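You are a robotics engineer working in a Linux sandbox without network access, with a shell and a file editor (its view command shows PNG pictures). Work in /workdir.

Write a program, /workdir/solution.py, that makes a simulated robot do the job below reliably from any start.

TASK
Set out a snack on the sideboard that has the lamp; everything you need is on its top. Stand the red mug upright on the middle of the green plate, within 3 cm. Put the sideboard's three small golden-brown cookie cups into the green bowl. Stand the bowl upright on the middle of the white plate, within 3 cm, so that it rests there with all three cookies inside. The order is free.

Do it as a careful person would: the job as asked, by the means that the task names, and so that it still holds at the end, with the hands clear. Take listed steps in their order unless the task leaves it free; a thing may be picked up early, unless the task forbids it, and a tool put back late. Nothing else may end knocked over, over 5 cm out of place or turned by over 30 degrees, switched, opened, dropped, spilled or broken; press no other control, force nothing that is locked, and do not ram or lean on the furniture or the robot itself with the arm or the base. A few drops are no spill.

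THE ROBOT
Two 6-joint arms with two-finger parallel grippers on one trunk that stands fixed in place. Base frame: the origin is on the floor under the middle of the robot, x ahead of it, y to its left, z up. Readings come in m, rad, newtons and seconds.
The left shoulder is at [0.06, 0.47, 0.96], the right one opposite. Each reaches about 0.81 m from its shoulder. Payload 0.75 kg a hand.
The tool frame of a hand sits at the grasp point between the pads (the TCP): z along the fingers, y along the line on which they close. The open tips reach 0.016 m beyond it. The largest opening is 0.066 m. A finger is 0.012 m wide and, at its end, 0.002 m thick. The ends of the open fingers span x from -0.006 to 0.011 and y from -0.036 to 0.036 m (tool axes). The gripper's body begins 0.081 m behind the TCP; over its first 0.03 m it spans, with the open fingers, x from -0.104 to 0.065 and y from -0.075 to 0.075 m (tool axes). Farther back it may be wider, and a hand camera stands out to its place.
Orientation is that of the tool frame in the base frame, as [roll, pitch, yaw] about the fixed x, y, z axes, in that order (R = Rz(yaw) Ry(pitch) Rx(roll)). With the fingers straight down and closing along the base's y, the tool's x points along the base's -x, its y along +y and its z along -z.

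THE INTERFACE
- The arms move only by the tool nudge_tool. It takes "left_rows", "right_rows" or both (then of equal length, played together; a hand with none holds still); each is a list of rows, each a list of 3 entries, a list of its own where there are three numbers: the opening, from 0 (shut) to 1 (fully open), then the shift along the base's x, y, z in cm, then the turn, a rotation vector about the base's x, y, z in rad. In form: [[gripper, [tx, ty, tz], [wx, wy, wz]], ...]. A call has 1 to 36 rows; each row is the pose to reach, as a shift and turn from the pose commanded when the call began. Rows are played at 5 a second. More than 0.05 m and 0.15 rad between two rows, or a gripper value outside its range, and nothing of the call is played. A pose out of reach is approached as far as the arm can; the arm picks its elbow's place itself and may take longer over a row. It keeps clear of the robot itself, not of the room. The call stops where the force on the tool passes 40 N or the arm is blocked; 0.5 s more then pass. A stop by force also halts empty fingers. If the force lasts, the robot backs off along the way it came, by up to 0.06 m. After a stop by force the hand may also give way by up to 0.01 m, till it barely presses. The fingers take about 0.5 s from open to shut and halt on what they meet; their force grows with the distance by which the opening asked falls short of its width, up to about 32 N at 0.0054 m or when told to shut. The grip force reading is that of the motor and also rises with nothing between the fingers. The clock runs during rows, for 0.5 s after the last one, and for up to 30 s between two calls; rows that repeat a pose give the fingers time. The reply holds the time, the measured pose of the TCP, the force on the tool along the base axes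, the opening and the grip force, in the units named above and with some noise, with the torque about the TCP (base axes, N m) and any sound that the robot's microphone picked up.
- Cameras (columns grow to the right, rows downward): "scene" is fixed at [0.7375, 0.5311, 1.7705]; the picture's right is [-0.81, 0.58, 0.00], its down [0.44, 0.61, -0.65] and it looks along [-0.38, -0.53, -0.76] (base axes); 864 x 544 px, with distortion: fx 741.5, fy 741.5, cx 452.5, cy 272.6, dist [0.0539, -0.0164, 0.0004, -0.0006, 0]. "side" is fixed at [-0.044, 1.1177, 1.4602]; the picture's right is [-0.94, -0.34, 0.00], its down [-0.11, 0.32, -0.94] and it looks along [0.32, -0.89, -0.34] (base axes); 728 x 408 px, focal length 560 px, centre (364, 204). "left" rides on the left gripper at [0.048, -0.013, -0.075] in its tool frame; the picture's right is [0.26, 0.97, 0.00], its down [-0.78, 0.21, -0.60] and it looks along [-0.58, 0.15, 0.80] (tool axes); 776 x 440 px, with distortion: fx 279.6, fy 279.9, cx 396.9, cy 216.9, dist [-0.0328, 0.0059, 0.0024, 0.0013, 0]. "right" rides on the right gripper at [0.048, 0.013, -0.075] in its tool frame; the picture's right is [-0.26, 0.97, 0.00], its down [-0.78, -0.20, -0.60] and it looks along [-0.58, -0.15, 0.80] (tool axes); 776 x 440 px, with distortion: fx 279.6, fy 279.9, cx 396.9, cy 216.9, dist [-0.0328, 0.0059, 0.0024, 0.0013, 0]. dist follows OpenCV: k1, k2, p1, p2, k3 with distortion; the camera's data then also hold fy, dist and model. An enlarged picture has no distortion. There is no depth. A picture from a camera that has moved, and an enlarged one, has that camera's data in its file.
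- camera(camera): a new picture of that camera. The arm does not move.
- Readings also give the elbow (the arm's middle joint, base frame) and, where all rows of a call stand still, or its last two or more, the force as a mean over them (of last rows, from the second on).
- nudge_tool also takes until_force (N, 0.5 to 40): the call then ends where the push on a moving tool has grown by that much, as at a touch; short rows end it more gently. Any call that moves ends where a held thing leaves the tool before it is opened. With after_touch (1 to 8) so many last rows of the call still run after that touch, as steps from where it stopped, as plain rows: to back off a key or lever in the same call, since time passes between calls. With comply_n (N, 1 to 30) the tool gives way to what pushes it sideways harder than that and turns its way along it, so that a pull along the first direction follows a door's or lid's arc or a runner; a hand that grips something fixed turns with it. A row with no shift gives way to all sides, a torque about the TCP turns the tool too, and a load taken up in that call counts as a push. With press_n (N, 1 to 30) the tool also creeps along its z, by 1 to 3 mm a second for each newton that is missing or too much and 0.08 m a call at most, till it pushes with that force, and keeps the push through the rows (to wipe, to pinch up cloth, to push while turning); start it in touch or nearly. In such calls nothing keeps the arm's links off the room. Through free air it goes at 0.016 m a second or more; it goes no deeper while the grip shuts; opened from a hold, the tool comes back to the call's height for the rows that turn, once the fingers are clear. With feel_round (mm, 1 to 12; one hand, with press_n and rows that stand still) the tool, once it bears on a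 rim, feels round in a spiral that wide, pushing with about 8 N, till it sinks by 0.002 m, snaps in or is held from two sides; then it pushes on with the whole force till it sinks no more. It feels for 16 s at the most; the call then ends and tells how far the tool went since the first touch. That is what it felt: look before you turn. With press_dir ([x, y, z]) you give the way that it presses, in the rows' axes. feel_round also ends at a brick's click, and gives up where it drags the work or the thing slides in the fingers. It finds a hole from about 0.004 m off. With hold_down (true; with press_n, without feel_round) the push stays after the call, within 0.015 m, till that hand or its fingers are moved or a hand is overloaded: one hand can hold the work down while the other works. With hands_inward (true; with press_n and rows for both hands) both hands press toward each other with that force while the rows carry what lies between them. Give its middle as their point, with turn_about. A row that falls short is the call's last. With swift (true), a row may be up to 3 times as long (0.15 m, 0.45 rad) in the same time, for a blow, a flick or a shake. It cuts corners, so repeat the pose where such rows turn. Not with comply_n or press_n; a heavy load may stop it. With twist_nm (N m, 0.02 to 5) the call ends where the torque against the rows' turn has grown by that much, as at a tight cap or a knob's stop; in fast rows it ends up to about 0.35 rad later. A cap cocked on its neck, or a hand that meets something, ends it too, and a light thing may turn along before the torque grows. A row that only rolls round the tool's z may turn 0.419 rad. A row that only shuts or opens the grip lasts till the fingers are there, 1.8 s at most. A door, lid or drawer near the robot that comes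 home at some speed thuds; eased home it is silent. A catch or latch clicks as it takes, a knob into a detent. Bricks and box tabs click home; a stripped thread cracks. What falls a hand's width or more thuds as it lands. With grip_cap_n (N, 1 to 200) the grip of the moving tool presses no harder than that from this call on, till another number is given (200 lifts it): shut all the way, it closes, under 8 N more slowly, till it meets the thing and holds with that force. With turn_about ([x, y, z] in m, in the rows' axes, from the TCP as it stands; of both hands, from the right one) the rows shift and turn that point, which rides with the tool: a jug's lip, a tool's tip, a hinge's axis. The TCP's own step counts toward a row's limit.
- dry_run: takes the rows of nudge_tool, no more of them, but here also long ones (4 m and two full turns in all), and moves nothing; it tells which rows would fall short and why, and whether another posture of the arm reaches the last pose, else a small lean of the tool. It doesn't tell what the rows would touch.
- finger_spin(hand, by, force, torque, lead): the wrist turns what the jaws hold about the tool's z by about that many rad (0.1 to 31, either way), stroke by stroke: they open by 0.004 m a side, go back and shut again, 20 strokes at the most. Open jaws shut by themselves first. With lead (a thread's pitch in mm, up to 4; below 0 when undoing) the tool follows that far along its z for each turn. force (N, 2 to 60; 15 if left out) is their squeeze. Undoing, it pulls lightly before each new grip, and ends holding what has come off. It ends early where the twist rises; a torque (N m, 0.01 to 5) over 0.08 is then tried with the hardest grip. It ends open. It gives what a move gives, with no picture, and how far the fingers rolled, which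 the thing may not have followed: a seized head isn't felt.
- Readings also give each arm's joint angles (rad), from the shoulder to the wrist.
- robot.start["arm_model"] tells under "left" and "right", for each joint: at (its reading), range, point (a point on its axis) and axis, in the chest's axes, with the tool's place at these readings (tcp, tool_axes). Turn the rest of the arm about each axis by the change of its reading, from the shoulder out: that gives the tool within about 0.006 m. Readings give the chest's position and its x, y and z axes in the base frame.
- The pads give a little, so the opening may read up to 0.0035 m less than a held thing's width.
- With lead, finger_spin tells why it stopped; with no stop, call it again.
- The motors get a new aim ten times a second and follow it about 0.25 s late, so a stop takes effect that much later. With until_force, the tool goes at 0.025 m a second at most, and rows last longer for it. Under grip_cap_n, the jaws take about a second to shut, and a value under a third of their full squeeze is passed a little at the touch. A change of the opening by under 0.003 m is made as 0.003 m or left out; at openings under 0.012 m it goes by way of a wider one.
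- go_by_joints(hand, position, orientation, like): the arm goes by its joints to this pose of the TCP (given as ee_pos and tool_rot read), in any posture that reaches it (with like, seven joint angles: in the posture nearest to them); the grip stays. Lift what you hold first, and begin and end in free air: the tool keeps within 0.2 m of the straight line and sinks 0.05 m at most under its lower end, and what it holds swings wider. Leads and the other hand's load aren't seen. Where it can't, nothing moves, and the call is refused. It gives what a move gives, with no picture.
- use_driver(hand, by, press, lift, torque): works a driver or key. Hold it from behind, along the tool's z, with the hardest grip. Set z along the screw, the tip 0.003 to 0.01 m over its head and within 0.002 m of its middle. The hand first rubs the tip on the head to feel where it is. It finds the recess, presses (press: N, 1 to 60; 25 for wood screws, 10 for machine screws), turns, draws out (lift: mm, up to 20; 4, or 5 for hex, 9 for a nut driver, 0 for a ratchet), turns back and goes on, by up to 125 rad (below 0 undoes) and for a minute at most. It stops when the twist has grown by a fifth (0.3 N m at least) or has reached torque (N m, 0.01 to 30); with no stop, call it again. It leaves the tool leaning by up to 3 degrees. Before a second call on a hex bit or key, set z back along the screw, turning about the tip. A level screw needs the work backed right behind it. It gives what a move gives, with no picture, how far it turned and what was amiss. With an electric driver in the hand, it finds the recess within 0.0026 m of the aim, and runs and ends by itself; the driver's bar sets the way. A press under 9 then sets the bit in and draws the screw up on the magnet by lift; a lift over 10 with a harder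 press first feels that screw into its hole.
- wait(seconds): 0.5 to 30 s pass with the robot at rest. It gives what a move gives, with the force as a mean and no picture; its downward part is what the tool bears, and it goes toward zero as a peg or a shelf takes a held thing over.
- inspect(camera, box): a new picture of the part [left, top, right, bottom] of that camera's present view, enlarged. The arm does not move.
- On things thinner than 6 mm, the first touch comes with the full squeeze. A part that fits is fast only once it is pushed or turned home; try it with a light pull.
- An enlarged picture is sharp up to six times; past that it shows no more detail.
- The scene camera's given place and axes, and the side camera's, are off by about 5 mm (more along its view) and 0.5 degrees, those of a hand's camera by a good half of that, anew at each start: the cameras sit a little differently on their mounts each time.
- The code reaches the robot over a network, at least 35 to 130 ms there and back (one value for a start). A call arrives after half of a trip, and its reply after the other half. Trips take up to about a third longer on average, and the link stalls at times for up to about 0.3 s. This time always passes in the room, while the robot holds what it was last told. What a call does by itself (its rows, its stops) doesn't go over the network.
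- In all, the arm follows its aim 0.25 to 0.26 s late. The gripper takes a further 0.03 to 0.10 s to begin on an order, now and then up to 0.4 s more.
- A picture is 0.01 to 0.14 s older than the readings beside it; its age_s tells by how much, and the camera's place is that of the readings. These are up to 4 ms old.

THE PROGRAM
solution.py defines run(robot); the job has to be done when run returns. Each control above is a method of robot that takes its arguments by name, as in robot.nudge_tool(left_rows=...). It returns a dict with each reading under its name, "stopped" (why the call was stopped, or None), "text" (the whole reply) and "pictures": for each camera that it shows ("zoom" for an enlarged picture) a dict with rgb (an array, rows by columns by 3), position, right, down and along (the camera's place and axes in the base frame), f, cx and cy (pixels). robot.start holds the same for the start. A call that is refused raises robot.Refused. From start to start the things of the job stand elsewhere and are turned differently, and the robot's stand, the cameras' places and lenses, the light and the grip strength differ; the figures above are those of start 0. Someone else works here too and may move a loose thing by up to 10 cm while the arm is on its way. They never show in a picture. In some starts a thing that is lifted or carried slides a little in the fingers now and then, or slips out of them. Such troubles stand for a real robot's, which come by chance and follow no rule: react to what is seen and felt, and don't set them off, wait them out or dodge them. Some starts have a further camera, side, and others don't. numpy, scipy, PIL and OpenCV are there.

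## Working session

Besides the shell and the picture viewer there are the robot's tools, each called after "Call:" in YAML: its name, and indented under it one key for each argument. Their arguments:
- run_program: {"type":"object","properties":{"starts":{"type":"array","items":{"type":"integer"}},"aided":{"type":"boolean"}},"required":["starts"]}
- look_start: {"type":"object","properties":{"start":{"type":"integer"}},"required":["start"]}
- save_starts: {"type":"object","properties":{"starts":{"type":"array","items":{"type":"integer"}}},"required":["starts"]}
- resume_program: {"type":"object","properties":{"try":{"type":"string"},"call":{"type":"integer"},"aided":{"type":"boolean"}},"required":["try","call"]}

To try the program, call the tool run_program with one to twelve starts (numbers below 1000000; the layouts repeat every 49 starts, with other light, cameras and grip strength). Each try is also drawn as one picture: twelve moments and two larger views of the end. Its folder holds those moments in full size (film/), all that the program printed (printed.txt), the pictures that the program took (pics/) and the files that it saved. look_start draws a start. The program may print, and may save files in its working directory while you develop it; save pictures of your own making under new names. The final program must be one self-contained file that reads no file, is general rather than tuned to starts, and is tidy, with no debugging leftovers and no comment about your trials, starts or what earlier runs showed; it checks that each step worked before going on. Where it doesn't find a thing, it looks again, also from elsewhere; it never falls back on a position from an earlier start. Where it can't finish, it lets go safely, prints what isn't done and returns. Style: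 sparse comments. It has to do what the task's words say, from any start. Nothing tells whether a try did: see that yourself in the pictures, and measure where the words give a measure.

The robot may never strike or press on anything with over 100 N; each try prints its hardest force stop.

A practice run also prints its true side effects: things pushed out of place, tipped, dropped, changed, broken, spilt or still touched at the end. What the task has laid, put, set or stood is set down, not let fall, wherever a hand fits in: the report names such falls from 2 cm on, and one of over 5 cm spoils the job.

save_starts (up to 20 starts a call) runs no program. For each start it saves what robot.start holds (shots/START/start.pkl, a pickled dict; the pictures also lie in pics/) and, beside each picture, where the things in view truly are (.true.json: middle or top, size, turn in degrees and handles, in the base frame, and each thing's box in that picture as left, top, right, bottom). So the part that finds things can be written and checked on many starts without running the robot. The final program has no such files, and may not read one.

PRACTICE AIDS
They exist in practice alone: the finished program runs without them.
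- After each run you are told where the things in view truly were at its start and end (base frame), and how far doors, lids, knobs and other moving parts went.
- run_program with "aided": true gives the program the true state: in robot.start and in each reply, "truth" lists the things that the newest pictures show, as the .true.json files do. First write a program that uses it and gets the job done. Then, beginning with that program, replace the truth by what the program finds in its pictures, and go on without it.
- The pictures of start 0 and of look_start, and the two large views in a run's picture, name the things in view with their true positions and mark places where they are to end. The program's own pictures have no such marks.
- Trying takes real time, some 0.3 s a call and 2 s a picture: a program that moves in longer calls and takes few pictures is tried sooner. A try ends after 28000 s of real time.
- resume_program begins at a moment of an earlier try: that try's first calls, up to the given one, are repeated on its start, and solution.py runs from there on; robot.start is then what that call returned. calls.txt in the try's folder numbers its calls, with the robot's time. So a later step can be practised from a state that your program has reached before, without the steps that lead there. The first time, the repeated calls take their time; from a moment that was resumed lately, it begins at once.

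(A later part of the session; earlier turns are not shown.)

```bash
cd /workdir && ./build.sh dev && wc -l src/*.py solution.py && cat src/a_head.py src/d_job.py
```

```text
1203 solution.py
    93 src/a_head.py
   369 src/b_see.py
   253 src/c_move.py
   403 src/d_job.py
  1203 solution.py
  2321 total
"""Sets out the snack: cookie cups into the bowl, the bowl onto the white plate, the mug onto the green one."""
import contextlib
import itertools

import cv2
import numpy as np
from scipy.optimize import least_squares
from scipy.spatial.transform import Rotation

UP = np.array([0.0, 0.0, 1.0])
TOP = 0.9  # height of the sideboard
AREA = np.array([[0.24, -0.42], [0.80, 0.58]])  # the part of the top that is searched
PLATE_FLOOR = 0.006
PLATE_HUMP = [0.01, 0.04, 0.155, 0.18], [PLATE_FLOOR, 0.019, 0.019, 0.0]  # to be cleared, by distance from its middle
COOKIE_SPOTS = 132  # spots of the 4 mm grid that a cookie covers in the bowl
PLATES = {"bowl": "white", "mug": "green"}
GOALS = {"cookies": "the three cookies in the bowl", "bowl": "the bowl on the middle of the white plate",
         "mug": "the mug on the middle of the green plate"}
NAMES = {"green": "green plate", "white": "white plate", "bowl": "bowl", "mug": "mug", "cookie": "cookie"}
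MUG_LIP = 0.0367, 0.038  # inner and outer radius of the pink band round its opening
HANDLE = np.array([[0.052, 0.014], [0.062, 0.015], [0.070, 0.022], [0.073, 0.033], [0.072, 0.044],
                   [0.068, 0.055], [0.061, 0.065], [0.052, 0.073]])  # from the mug's axis, below its rim

# kind: radius of the edge that is seen, its height, the picture feature that falls across it, outer radius
RIMS = {
    "green": (0.100, 0.019, "green", 0.100),
    "white": (0.100, 0.020, "pale", 0.100),
    "bowl": (0.074, 0.068, "pale", 0.075),
    "mug": (0.039, 0.094, "red", 0.039),
    "cookie": (0.0245, 0.024, "light", 0.024),
}
EDGE_STEP = {"green": 0.25, "pale": 0.55, "light": 0.45, "finger": 0.5, "red": 0.35}

# A finger in tool axes, y counted outward from its pad: the outline near its tip, and its two bulky parts.
FINGER_OUTLINE = np.array([[0.0204, 0.0193, -0.0355], [0.0099, -0.0007, 0.0143],
                           [0.0001, -0.0008, 0.0139], [-0.0218, 0.0049, -0.05]])
FINGER_PARTS = (
    np.vstack([FINGER_OUTLINE, [[0.021, 0.0, -0.04], [-0.026, 0.006, -0.066], [0.0, 0.028, -0.066]]]),
    np.array([[x, y, z] for x, z in ((0.021, -0.037), (0.03, -0.048), (0.031, -0.058), (0.02, -0.07), (0.0, -0.066))
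              for y in (0.002, 0.025)]),
)

UPPER_ARM, FOREARM, HAND = 0.3059, 0.300, 0.1997
STRETCH = 0.57  # farthest that the wrist is taken from the shoulder
WIDEST = 0.066
PAD = np.array([0.003, 0.0, 0.0])  # middle of the pads, tool axes
GIVE = np.array([0.006, 0.0069, 0.0055])  # rad that waist, shoulder and elbow trail for each N m
SAG = np.array([0.0, -0.013, 0.0])
DRAG = np.array([[-0.65, 0.65], [-2.1, 3.7], [-1.5, 1.8]])  # N m read while a joint slides forward, backward
CLEAR_HEIGHT = TOP + 0.14
LOOKOUTS = (("left", 0.30, 0.20), ("left", 0.42, 0.12), ("left", 0.45, 0.30), ("left", 0.30, 0.34),
            ("left", 0.28, 0.05), ("right", 0.28, -0.22), ("right", 0.42, -0.15))


class Trouble(Exception):
    """A step did not work out."""


def unit(v):
    return v / np.maximum(np.linalg.norm(v, axis=-1, keepdims=True), 1e-9)


def heading(angle):
    angle = np.asarray(angle, float)
    return np.stack([np.cos(angle), np.sin(angle), 0 * angle], -1)


def bearing(v):
    return np.arctan2(v[1], v[0])


def wrap(angle):
    return (angle + np.pi) % (2 * np.pi) - np.pi


def turn(rotvec):
    return Rotation.from_rotvec(rotvec).as_matrix()


def apart(a, b):
    return np.linalg.norm((np.asarray(a) - np.asarray(b))[..., :2], axis=-1)


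def at_height(p, z):
    return np.array([p[0], p[1], z])


def spokes(n):
    return heading(np.arange(n) * 2 * np.pi / n)


def on_finger(points, side, gap):
    return (points + [0, gap / 2, 0]) * [1, side, 1]


# ---------------------------------------------------------------- the job

class Job:
    def __init__(self, robot):
        self.robot = robot
        self.arms = {name: Arm(robot, name) for name in ("left", "right")}
        self.scene = robot.start["pictures"]["scene"]
        self.things, self.cookies, self.misses = {}, [], []
        self.placed, self.content = 0, np.zeros((0, 3))
        self.votes = np.zeros(48)
        self.bias_samples, self.obscured, self.leads = [], set(), {}
        self.stale, self.uncounted = True, False
        self.setbacks = (Trouble, robot.Refused, ValueError)

    @property
    def bias(self):
        """How far the hands' cameras place things from where the scene camera does."""
        return np.median(self.bias_samples, 0) if self.bias_samples else np.zeros(3)

    @property
    def counted(self):
        return min(3, round(len(self.content) / COOKIE_SPOTS))

    @property
    def filled(self):
        return min(self.placed, self.counted)

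    @property
    def handle(self):
        return spokes(48)[np.argmax(self.votes)] * (self.votes.max() > 0.12)

    def known(self, kind):
        if kind not in self.things:
            raise Trouble(f"the {NAMES[kind]} is not to be seen")
        return self.things[kind]

    def others(self, thing):
        return [other for other in list(self.things.values()) + self.cookies if apart(other.rim, thing.rim) > 0.02]

    def standing(self, kind, point):
        """An upright thing at this point, on the top or on a plate."""
        plates = [thing for name, thing in self.things.items() if name in PLATES.values() and kind in PLATES]
        floor = TOP + PLATE_FLOOR * any(apart(plate.rim, point) < 0.08 for plate in plates)
        return Thing(kind, at_height(point, floor + RIMS[kind][1]))

    # ------------------------------------------------------------ looking

    def rest(self, arm):
        """Parks an arm where it hides least from the scene camera."""
        def hidden(pose):
            view = View(self.scene)
            arm.hide(view, *pose)
            return round(np.isnan(view.read("pale", grid([0.27, -0.3], [0.7, 0.45], 0.02, TOP + 0.03))).mean(), 2)

        yaws = (-0.65, -1.05, -1.45) if arm.name == "left" else (0.65, 0.0, -0.6, 1.05, 1.45)
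        poses = [(at_height(arm.shoulder + 0.26 * heading(yaw), TOP + 0.19), hand_frame(yaw, 0)) for yaw in yaws]
        position, frame = min(poses, key=hidden)
        if np.linalg.norm(position - arm.position) > 0.03:
            arm.travel(position, frame)

    def hand(self, name):
        """That arm, with the other one out of its way."""
        self.rest(self.arms["right" if name == "left" else "left"])
        return self.arms[name]

    def scene_view(self, around=None, size=0.0):
        if around is None:
            picture = self.robot.camera(camera="scene")["pictures"]["scene"]
        else:
            wide = View(self.scene, self.bias)
            limit = np.array(wide.hidden.shape[::-1])
            half = np.minimum(wide.pixels(size, around) * np.array([1.3, 1.0]), limit / 2)
            middle = np.clip(wide.project(around), half, limit - half)
            box = np.array([middle - half, middle + half]).astype(int).ravel().tolist()
            picture = self.robot.inspect(camera="scene", box=box)["pictures"]["zoom"]
        view = View(picture, self.bias)
        for arm in self.arms.values():
            arm.hide(view, arm.position, arm.frame)
        return view

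    def sweep(self):
        """Views of the top from the hands' cameras, one place after another."""
        for name, x, y in LOOKOUTS:
            arm, position = self.hand(name), np.array([x, y, TOP + 0.21])
            arm.opening = 1.0
            arm.travel(position, hand_frame(arm.toward(position), 0))
            yield arm.view()

    def hide_vessels(self, view, kinds):
        for kind in kinds:
            if kind in PLATES and kind in self.things:
                view.hide_hull(self.things[kind].hull())

    def spot_things(self, view, found, enlarge):
        """Adds to found whichever of the bowl, the mug and the plates this view shows."""
        for kind in ("bowl", "mug", "green", "white"):
            if kind in found:
                continue
            self.hide_vessels(view, found)
            guesses = find_rims(view, kind)[:3]
            if kind in self.things:
                guesses.insert(int(bool(guesses) and guesses[0].trust > 0.7), self.things[kind])
            for guess in guesses:
                close = self.scene_view(guess.middle, guess.radius + 0.05) if enlarge else view
                self.hide_vessels(close, found)
                seen = best_fit(close, self.standing(kind, guess.rim), 0.025, levelled=True)
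                if seen and (seen.trust > 0.7 or enlarge and kind != "mug"):
                    seen.scene = seen.rim - self.bias if enlarge else None
                    self.things[kind] = seen
                    found.append(kind)
                    break

    def survey(self):
        for arm in self.arms.values():
            self.rest(arm)
        found = []
        self.spot_things(self.scene_view(), found, True)
        for view in self.sweep() if len(found) < 4 else ():
            self.spot_things(view, found, False)
            if len(found) == 4:
                break
        self.things = {kind: self.things[kind] for kind in found}
        self.stale = False

    def search_cookies(self):
        for view in self.sweep():
            self.hide_vessels(view, PLATES)
            for guess in find_rims(view, "cookie", least=0.6):
                cookie = best_fit(view, guess, 0.008, levelled=True)
                if cookie and all(apart(cookie.rim, known.rim) > 0.04 for known in self.cookies) and sum(
                        apart(cookie.rim, miss.rim) < 0.035 for miss in self.misses) < 2:
                    self.cookies.append(cookie)
            del self.cookies[3 - self.filled:]
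            if self.cookies:
                return True
        return False

    def look_closely(self, arm, thing, within, view=None):
        view = view or arm.view()
        if thing.kind == "cookie":
            self.hide_vessels(view, ["bowl"])
        standing = self.standing(thing.kind, thing.rim)
        seen = best_fit(view, standing, within)
        if not seen:
            raise Trouble(f"the {NAMES[thing.kind]} is not where it was")
        if thing.scene is not None and apart(seen.rim, thing.scene) < 0.035:
            self.bias_samples.append(at_height(seen.rim - thing.scene, 0))
        if thing.kind == "mug":
            self.votes += handle_votes(view, seen)
        if thing.kind == "bowl" and arm.opening == 1:
            self.content = contents(view, seen)
        rise = seen.rim[2] - standing.rim[2]
        level = standing.rim[2] + (rise if thing.kind == "mug" else np.clip(0.4 * rise, -0.005, 0.005))
        if thing.kind == "cookie":
            return Thing("cookie", view.at_level(seen.rim, level))
        self.things[thing.kind] = Thing(thing.kind, at_height(seen.rim, level), trust=seen.trust)
        return self.things[thing.kind]

    def look_into_bowl(self):
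        arm, bowl = self.hand("left"), self.known("bowl")
        yaw = arm.toward(bowl.rim)
        above = at_height(bowl.rim - 0.07 * heading(yaw), TOP + 0.16)
        arm.opening = 1.0
        arm.travel(above - 0.06 * arm.least_tilt(above) * heading(yaw), hand_frame(yaw, 0.05))
        self.look_closely(arm, bowl, 0.11)
        self.uncounted = False

    def crowding(self, spots, size):
        """Roughly the share of cookie round these spots of the bowl."""
        near = np.exp(-(apart(self.content, np.asarray(spots)[..., None, :]) / size) ** 2)
        return near.sum(-1) * 0.004 ** 2 / (np.pi * size ** 2)

    # ------------------------------------------------------------ handling

    def reach_for(self, arm, thing, plan, opening, near):
        """Brings the open fingers round a thing; plan gives the grasp's offset from its rim, and the tool's axes."""
        arm.opening = opening
        for attempt in range(4):
            offset, frame = plan(thing)
            arm.check_reach(thing.rim + offset, frame)
            arm.travel(thing.rim + offset - 0.085 * frame[:, 2], frame)
            before, thing = thing, self.look_closely(arm, thing, 0.11)
            change = plan(thing)[0] - offset if attempt < 2 else 0
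            if np.linalg.norm(thing.rim - before.rim + change) > 0.035:
                continue
            for _ in range(3):
                arm.move(thing.rim + offset - near * frame[:, 2], frame, 0.06)
                thing = self.look_closely(arm, thing, 0.02)
                if np.abs((thing.rim + offset - arm.position) @ frame[:, :2]).max() < 0.005:
                    arm.slide_in(thing.rim + offset, frame)
                    return thing
        raise Trouble(f"the hand could not be lined up with the {NAMES[thing.kind]}")

    def cookie_grasp(self, cookie):
        arm = self.arms["left"]
        tilt = np.clip(arm.least_tilt(at_height(self.known("bowl").rim, TOP + 0.08)), 0.1, 0.35)

        def frame(swing):
            return arm.eased(cookie.rim + 0.03 * UP, hand_frame(arm.toward(cookie.rim) + swing, tilt))

        def cost(swing):
            points = cookie.rim + 0.007 * UP + hand_points(WIDEST) @ frame(swing).T
            return 0.003 * abs(swing) - min(clearance(points, self.others(cookie)), 0.015)

        best = frame(min(np.linspace(-1.6, 1.6, 17), key=cost))
        return 0.007 * UP - best @ PAD, best

    def cookie_place(self, yaw, tilt):
        """A free spot in the bowl, from its middle; the height at which a cookie meets the bowl there; tool axes."""
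        if len(self.content) < 20:
            return -0.011 * heading(yaw), 0.011, hand_frame(yaw, tilt)

        def cost(choice):
            angle, swing = choice
            spot = 0.035 * heading(yaw + angle)
            fingers = spot - 0.02 * UP + hand_points(0.058)[:16] @ hand_frame(yaw + swing, tilt).T
            scrape = max(np.linalg.norm(fingers[fingers[:, 2] < 0], axis=1).max() - 0.064, 0)
            crowd = self.crowding(spot, 0.02) + 0.4 * self.crowding(fingers[[0, 1, 8, 9]], 0.008).mean()
            return crowd + 40 * scrape + 0.25 * abs(abs(angle) - 0.85) + 0.1 * abs(swing)

        angle, swing = min(itertools.product(np.linspace(-3, 3, 31), np.linspace(-1, 1, 9)), key=cost)
        return 0.035 * heading(yaw + angle), 0.024, hand_frame(yaw + swing, tilt)

    def put_cookie(self, arm):
        bowl = self.known("bowl")
        cookie = min(self.cookies, key=lambda cookie: apart(cookie.rim, bowl.rim))
        self.misses.append(cookie)
        cookie = self.reach_for(arm, cookie, self.cookie_grasp, 1.0, 0.035)
        arm.take(cookie, 4, (0.028, 0.058), 0.3)
        self.cookies = [other for other in self.cookies if apart(other.rim, cookie.rim) > 0.035]
        self.misses.pop()
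        hang, tilt = arm.position[2] - TOP, np.arccos(-arm.frame[2, 2])
        for _ in range(3):
            yaw = arm.toward(bowl.rim)
            arm.travel(at_height(bowl.rim - 0.04 * heading(yaw), TOP + 0.125), hand_frame(yaw, tilt), TOP + 0.125)
            view = arm.view()
            view.hide_balls([arm.in_room(arm.gripped).rim], 0.029)
            before, bowl = bowl, self.look_closely(arm, bowl, 0.11, view)
            if apart(before.rim, bowl.rim) < 0.03:
                break
        spot, floor, frame = self.cookie_place(yaw, tilt)
        spot, rest = bowl.rim + spot - frame @ arm.gripped.rim, self.standing("bowl", bowl.rim).foot[2] + floor + hang
        arm.move(at_height(spot, TOP + 0.118), frame)
        arm.move(at_height(spot, rest + 0.03), frame, 0.05)
        arm.move(at_height(spot, rest + 0.014), frame, 0.04)
        arm.lower(rest - 0.001, 0.004)
        self.placed += 1
        arm.release()
        self.look_into_bowl()

    def bowl_grasp(self, bowl):
        arm = self.arms["left"]

        def grasp(swing):
            yaw = arm.toward(bowl.rim) + swing
            frame = arm.eased(bowl.rim - 0.068 * heading(yaw), hand_frame(yaw, 0.42, np.pi / 2))
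            return -0.068 * heading(yaw) - 0.016 * UP - frame @ PAD, frame

        def cost(swing):
            offset, frame = grasp(swing)
            room = clearance(bowl.rim + offset + hand_points(0.03) @ frame.T, self.others(bowl))
            return self.crowding(0.72 * offset, 0.012) + 0.25 * abs(swing) - 60 * min(room, 0.015)

        return grasp(min(np.linspace(-0.8, 0.8, 9), key=cost))

    def mug_grasp(self, mug):
        arm = self.arms["right"]
        tilt = max(0.35, arm.least_tilt(at_height(self.known("green").rim, TOP + 0.115)))
        yaw = arm.toward(mug.rim)
        side = heading(yaw + np.pi / 2)
        if self.handle @ side > 0.6:
            side = -side
        frame = hand_frame(yaw, tilt)
        return 0.037 * side - 0.015 * UP - frame @ PAD, frame

    def carry(self, arm, plate, frame, top):
        """Takes a vessel over its plate, low and in short stages; top is the sideboard's height as the arm has it."""
        kind, held = arm.gripped.kind, arm.gripped.rim
        goal = plate.rim - frame @ held
        plates = [plate.rim] + [self.things[name].rim for name in PLATES.values() if name in self.things]
        for position, turned in arm.between(goal, frame, np.linspace(0, 1, int(apart(goal, arm.position) / 0.035) + 2)):
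            hump = np.interp(apart(plates, position + turned @ held).min(), *PLATE_HUMP)
            level = top + (hump + 0.013 if kind == "mug" else 0.038)
            arm.move(at_height(position, arm.height_for(level)), turned, 0.07)
            if arm.has_slid() and apart(plates, arm.in_room(arm.hanging).foot).min() > 0.14:
                arm.set_down(top)
                raise Trouble(f"the {kind} slid in the fingers")
            if arm.height_for(level) > arm.position[2] + 0.006:
                arm.move(at_height(position, arm.height_for(level)), turned, 0.04)

    def sight_held(self, arm, guess, plate):
        """The foot of the held vessel and its plate, from one picture where that can be."""
        view = self.scene_view(plate.rim + 0.03 * UP, 0.21)
        thing = best_fit(view, guess, 0.03, levelled=True) or guess
        view.hide_hull(thing.hull())
        dip = (thing.axis - guess.axis)[:2] @ (thing.rim - arm.position)[:2] * (guess.kind == "bowl")
        foot = view.at_level(thing.rim, guess.rim[2] - dip) + thing.foot - thing.rim
        seen = best_fit(view, plate, 0.11, levelled=True)
        if not seen:
            view = arm.view()
            view.hide_hull(guess.hull())
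            seen = best_fit(view, plate, 0.11, levelled=True)
            seen = seen if seen and seen.trust > 0.8 else None
        # A plate that the last survey found again after such a miss is only hidden by the arm.
        if not seen and plate.kind not in self.obscured:
            self.obscured.add(plate.kind)
            raise Trouble(f"the {NAMES[plate.kind]} is not to be seen")
        return foot, seen or plate

    def stand_on_plate(self, arm, kind, plan):
        thing, plate = self.known(kind), self.known(PLATES[kind])
        miss = thing.rim + 0.008 * self.handle * (kind == "mug") - plate.rim
        lead = self.leads[kind] - 0.6 * miss if kind in self.leads and apart(miss, 0) < 0.06 else np.zeros(3)
        self.votes[:] *= kind != "mug"
        thing = self.reach_for(arm, thing, plan, 0.44, 0.042)
        arm.take(thing, 200, (0.003, 0.02), 3.0)
        play = thing.rim[2] - self.standing(kind, thing.rim).rim[2]
        spin = turn((arm.toward(plate.rim) - bearing(arm.frame[:, 2])) * UP)
        frame, handle = spin @ arm.frame, spin @ self.handle * (kind == "mug")
        for _ in range(3):
            self.carry(arm, plate, frame, TOP + play)
            thing = arm.in_room(arm.hanging)
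            thing.rim[2] -= play
            before, (foot, plate) = plate, self.sight_held(arm, thing, plate)
            if apart(before.rim, plate.rim) < 0.04:
                break
        target = arm.position + plate.rim - foot - 0.008 * handle + lead
        arm.move(at_height(target, min(arm.height_for(TOP + play + 0.025), arm.position[2])), frame, 0.04)
        self.things.update({kind: self.standing(kind, plate.rim), plate.kind: plate})
        self.leads[kind] = lead
        if kind == "mug":
            self.votes = spokes(48) @ handle
        arm.set_down(TOP + play + PLATE_FLOOR)

    # ------------------------------------------------------------ the plan

    def done(self, goal):
        if goal == "cookies":
            return self.filled == 3
        if goal not in self.things or PLATES[goal] not in self.things:
            return False
        thing, plate = self.things[goal], self.things[PLATES[goal]]
        bulk = thing.middle + 0.019 * self.handle * (goal == "mug")
        return apart(thing.middle, plate.rim) < 0.022 and apart(bulk, plate.rim) < 0.025 and thing.tilt < 0.15

    def take_stock(self):
        for arm in self.arms.values():
            arm.put_back()
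        if self.stale:
            self.survey()
        if self.uncounted:
            self.look_into_bowl()

    def advance(self, goal):
        """Takes one step toward a goal; False where there is none to take."""
        if goal == "bowl":
            self.stand_on_plate(self.hand("left"), "bowl", self.bowl_grasp)
            self.look_into_bowl()
        elif goal == "mug":
            self.stand_on_plate(self.hand("right"), "mug", self.mug_grasp)
        elif self.cookies or self.search_cookies():
            self.put_cookie(self.hand("left"))
        else:
            self.placed, self.stale = max(self.placed, self.counted), True
            return False
        self.stale = goal != "cookies" or self.done(goal)
        return True

    def pursue(self, goal):
        for _ in range(7 if goal == "cookies" else 4):
            try:
                self.take_stock()
                if self.done(goal) or not self.advance(goal):
                    return
            except self.setbacks as trouble:
                print(f"Looking again: {trouble}.")
                self.cookies, self.stale, self.uncounted = [], True, goal != "mug"

    def clear_away(self, arm):
        try:
            arm.put_back()
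            self.rest(arm)
        except self.setbacks:
            arm.let_go()

    def finish(self):
        for arm in self.arms.values():
            self.clear_away(arm)
        if self.stale:
            with contextlib.suppress(*self.setbacks):
                self.survey()
        for goal, wording in GOALS.items():
            if not self.done(goal):
                print(f"Not done: {wording}.")


def run(robot):
    job = Job(robot)
    for goal in 2 * list(GOALS):
        job.pursue(goal)
    job.finish()
```

```bash
cd /workdir && cat src/c_move.py
```

```text
# ---------------------------------------------------------------- moving

def hand_frame(yaw, tilt, roll=0.0):
    """Tool axes with the fingers leaning by tilt from straight down toward yaw."""
    return Rotation.from_euler("ZYZ", [yaw, -tilt, roll]).as_matrix() @ np.diag([-1.0, 1.0, -1.0])


def rotation_vector(matrix):
    return Rotation.from_matrix(matrix).as_rotvec()


def hand_points(gap):
    """Outermost points of the fingers and the gripper's body, tool axes."""
    finger = np.array([[x, y, z] for xs, y, z in (((0.0, 0.01), 0.002, 0.015), ((-0.008, 0.015), 0.011, -0.008),
                                                  ((-0.017, 0.02), 0.023, -0.036), ((-0.025, 0.03), 0.028, -0.058))
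                       for x in xs])
    body = [[x, y, -0.081] for x, half in ((-0.104, 0.03), (-0.03, 0.075), (0.03, 0.075), (0.068, 0.035))
            for y in (-half, 0, half)]
    return np.vstack([on_finger(finger, -1, gap), on_finger(finger, 1, gap), body, [[0.06, 0, -0.065]]])


def clearance(points, things):
    """Least distance from these points to the things, taken as upright cylinders."""
    gaps = [np.maximum(apart(points, thing.middle) - thing.radius, points[:, 2] - thing.top).min() for thing in things]
    return min(gaps, default=1.0)


class Arm:
    def __init__(self, robot, name):
        self.robot, self.name, self.reply = robot, name, robot.start
        self.shoulder = np.add(robot.start["chest position"], robot.start["arm_model"][name]["point"][1])
        self.opening = 1.0
        self.load, self.held_gap, self.least_gap, self.taken = 0.0, 0.0, 0.0, None
        self.gripped = self.hanging = None  # what it holds, in tool axes: as it was taken, and as last seen
        self.mount, self.mount_trust = np.zeros(3), 0.0

    def reading(self, key):
        return np.asarray(self.reply[f"{self.name}_{key}"], float)

    @property
    def position(self):
        return self.reading("ee_pos")

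    @property
    def frame(self):
        return Rotation.from_euler("xyz", self.reading("tool_rot")).as_matrix()

    @property
    def gap(self):
        return float(self.reading("finger_gap"))

    def in_hand(self, thing):
        return Thing(thing.kind, (thing.rim - self.position) @ self.frame, thing.axis @ self.frame)

    def in_room(self, thing):
        return Thing(thing.kind, self.position + self.frame @ thing.rim, self.frame @ thing.axis)

    def toward(self, point):
        return bearing(point - self.shoulder)

    def stretch(self, position, frame):
        return np.linalg.norm(position - HAND * frame[:, 2] - self.shoulder)

    def eased(self, position, frame):
        """The frame, leaning outward as far as it takes to bring the position within easy reach."""
        for lean in np.arange(0, 0.9, 0.01):
            leaning = turn(lean * heading(self.toward(position) - np.pi / 2)) @ frame
            if self.stretch(position, leaning) <= STRETCH or leaning[2, 2] > -0.5:
                break
        return leaning

    def check_reach(self, position, frame):
        if self.stretch(position, self.eased(position, frame)) > UPPER_ARM + FOREARM:
            raise Trouble(f"the {self.name} arm does not reach that far")

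    def least_tilt(self, position):
        return np.arccos(np.clip(-self.eased(position, hand_frame(self.toward(position), 0))[2, 2], -1, 1))

    def posture(self, position, frame):
        """Angles, axes and pivots of waist, shoulder and elbow."""
        reach = position - HAND * frame[:, 2] - self.shoulder
        span = min(np.linalg.norm(reach), UPPER_ARM + FOREARM - 0.001)
        yaw = bearing(reach)
        rise = np.arctan2(reach[2], np.hypot(*reach[:2]))
        rise += np.arccos((UPPER_ARM ** 2 + span ** 2 - FOREARM ** 2) / (2 * UPPER_ARM * span))
        bend = np.arccos((span ** 2 - UPPER_ARM ** 2 - FOREARM ** 2) / (2 * UPPER_ARM * FOREARM))
        elbow = self.shoulder + UPPER_ARM * (np.cos(rise) * heading(yaw) + np.sin(rise) * UP)
        hinge = heading(yaw + np.pi / 2)
        return np.array([yaw, -rise, bend]), np.array([UP, hinge, hinge]), np.array([self.shoulder] * 2 + [elbow])

    def torques(self):
        _, axes, pivots = self.posture(self.position, self.frame)
        wrist = self.position - HAND * self.frame[:, 2]
        return np.cross(axes, wrist - pivots) @ self.reading("contact_force") + axes @ self.reading("torque")

    def play(self, shifts, twists=None, **options):
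        twists = np.zeros((len(shifts), 3)) if twists is None else twists
        rows = [[float(self.opening), (100 * shift).tolist(), twist.tolist()] for shift, twist in zip(shifts, twists)]
        self.reply = self.robot.nudge_tool(**{f"{self.name}_rows": rows}, **options)
        return not self.reply["stopped"]

    def between(self, position, frame, shares):
        """Poses along the straight way there; the hand turns relative to the waist."""
        first, last = self.position, np.asarray(position)
        local = turn(-self.toward(first) * UP) @ self.frame
        swing = rotation_vector(turn(-self.toward(last) * UP) @ frame @ local.T)
        places = [first + share * (last - first) for share in shares]
        return [(place, turn(self.toward(place) * UP) @ turn(share * swing) @ local)
                for place, share in zip(places, shares)]

    def follow(self, poses):
        """Plays the poses, each led by what the joints' friction will hold back."""
        torque = self.torques()
        angles = self.posture(self.position, self.frame)[0]
        aims, frames = [], []
        for place, frame in [(self.position, self.frame)] + poses:
            reached, axes, pivots = self.posture(place, frame)
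            levers = np.cross(axes, place - pivots)
            low, high = DRAG.T - self.load * levers[:, 2]
            pulled = torque - np.clip(8 * (reached - angles) / GIVE, -3, 3)
            torque, angles = np.clip(pulled, np.minimum(low, torque), np.maximum(high, torque)), reached
            lead = SAG - GIVE * torque
            aims.append(place + lead @ levers)
            frames.append(turn(lead @ axes) @ frame)
        return self.play(np.array(aims[1:]) - aims[0], rotation_vector(np.array(frames[1:]) @ frames[0].T))

    def move(self, position, frame=None, speed=0.09):
        frame = self.eased(position, self.frame if frame is None else frame)
        stops = 0
        while True:
            swing = np.linalg.norm(rotation_vector(frame @ self.frame.T))
            count = max(3, int(np.ceil(max(np.linalg.norm(position - self.position) / (speed / 5), swing / 0.07))))
            steps = np.linspace(0, 1, min(count, 36) + 1)[1:]
            shares = (steps - 0.4 * np.sin(2 * np.pi * steps) / (2 * np.pi)) * len(steps) / count
            arrived = self.follow(self.between(position, frame, shares))
            self.check_hold()
            stops += not arrived
            if stops > 1:
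                raise Trouble(f"the {self.name} arm was stopped: {self.reply['stopped']}")
            if arrived and count <= 36:
                return

    def slide_in(self, position, frame):
        for _ in range(2):
            self.move(position, frame, 0.04)
            short = np.linalg.norm(position - self.position)
            if short > 0.014:
                raise Trouble(f"something is in the way of the {self.name} hand")
            if short < 0.005:
                return

    def travel(self, position, frame, height=CLEAR_HEIGHT):
        """Goes there, crossing no lower than height."""
        if self.position[2] < height - 0.012:
            self.move(at_height(self.position, height))
        if position[2] < height - 0.004:
            self.move(at_height(position, height), frame)
        self.move(position, frame)

    def grip(self, opening, cap=None):
        self.opening = opening
        self.play(np.zeros((4 if opening == 0 else 2, 3)), **({} if cap is None else {"grip_cap_n": cap}))

    def take(self, thing, cap, widths, weight):
        self.grip(0, cap)
        self.held_gap, self.least_gap, self.taken = self.gap, 0.7 * widths[0], (self.position, self.frame)
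        if not widths[0] < self.gap < widths[1]:
            raise Trouble(f"the fingers missed the {NAMES[thing.kind]}")
        self.load = weight
        self.gripped = self.hanging = self.in_hand(thing)

    def check_hold(self):
        if self.load and self.gap < self.least_gap:
            self.load = 0.0
            raise Trouble(f"the {self.name} hand lost what it held")

    def has_slid(self):
        """Notes how a vessel now hangs in the fingers; where that is not seen, it is taken to hang low."""
        gripped = self.in_room(self.gripped)
        if gripped.kind == "mug":
            seen = find_held(self.view(fingers=()), gripped, self.position)
            if seen.trust > 0.4:
                self.hanging = self.in_hand(seen)
                return self.hanging.rim @ self.hanging.axis < 0.004 or seen.tilt > 0.36
        elif abs(self.gap - self.held_gap) < 0.0015:
            return False
        self.hanging = self.in_hand(Thing(gripped.kind, gripped.rim - 0.02 * UP))
        return True

    def height_for(self, level):
        """The hand's height that puts the lowest edge of the held vessel at this level."""
        lowest = min(self.in_room(self.hanging).bottom, self.in_room(self.gripped).foot[2])
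        return self.position[2] + level - lowest

    def set_down(self, level):
        floor = self.position[2] + level - self.in_room(self.gripped).foot[2] - 0.016
        self.move(at_height(self.position, min(self.height_for(level + 0.007), self.position[2] - 0.005)), speed=0.04)
        self.lower(floor, 0.007)
        self.release()

    def let_go(self):
        self.load, self.taken = 0.0, None
        self.grip(0.88 if self.held_gap > 0.025 else 0.42)

    def release(self):
        self.let_go()
        self.move(self.position - 0.06 * unit(self.frame[:, 2] - 0.2 * UP), speed=0.05)

    def put_back(self):
        if self.load:
            position, frame = self.taken
            if apart(position, self.position) > 0.015:
                self.move(at_height(position, self.position[2]), frame)
            if self.position[2] > position[2] + 0.008:
                self.move(position + 0.006 * UP, frame, 0.03)
                self.lower(position[2] - 0.008, 0.006)
        if self.taken:
            self.release()

    def lower(self, floor, yielded):
        """Goes down to floor at most, till the arm has yielded so far to a support; tells whether it has."""
        owed = 0.0
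        while self.position[2] > floor and owed < yielded:
            before = self.position[2]
            free = self.play(np.array([-0.004 * UP]))
            self.check_hold()
            if not free:
                return True
            owed = max(0.0, owed + 0.0035 - (before - self.position[2]))
        return owed >= yielded

    def hide(self, view, position, frame):
        elbow = self.posture(position, frame)[2][2]
        wrist = position - HAND * frame[:, 2]
        for a, b in ((self.shoulder, elbow), (elbow, wrist), (wrist, position - 0.1 * frame[:, 2])):
            view.hide_balls(np.linspace(a, b, 12), 0.045)
        points = position + hand_points(self.gap) @ frame.T
        view.hide_hull(points[:16])
        view.hide_hull(np.vstack([points[16:], points[16:] - 0.06 * frame[:, 2]]))

    def view(self, fingers=FINGER_PARTS):
        picture = self.robot.camera(camera=self.name)["pictures"][self.name]
        if self.mount_trust < 0.85 and not self.load:
            mount, trust = mount_error(View(picture), self.position, self.frame, self.gap)
            if trust > max(self.mount_trust, 0.6):
                self.mount, self.mount_trust = mount, trust
        view = View(picture, self.frame @ self.mount)
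        for side in (-1, 1):
            for part in fingers:
                view.hide_hull(self.position + on_finger(part, side, self.gap) @ self.frame.T)
        return view
```

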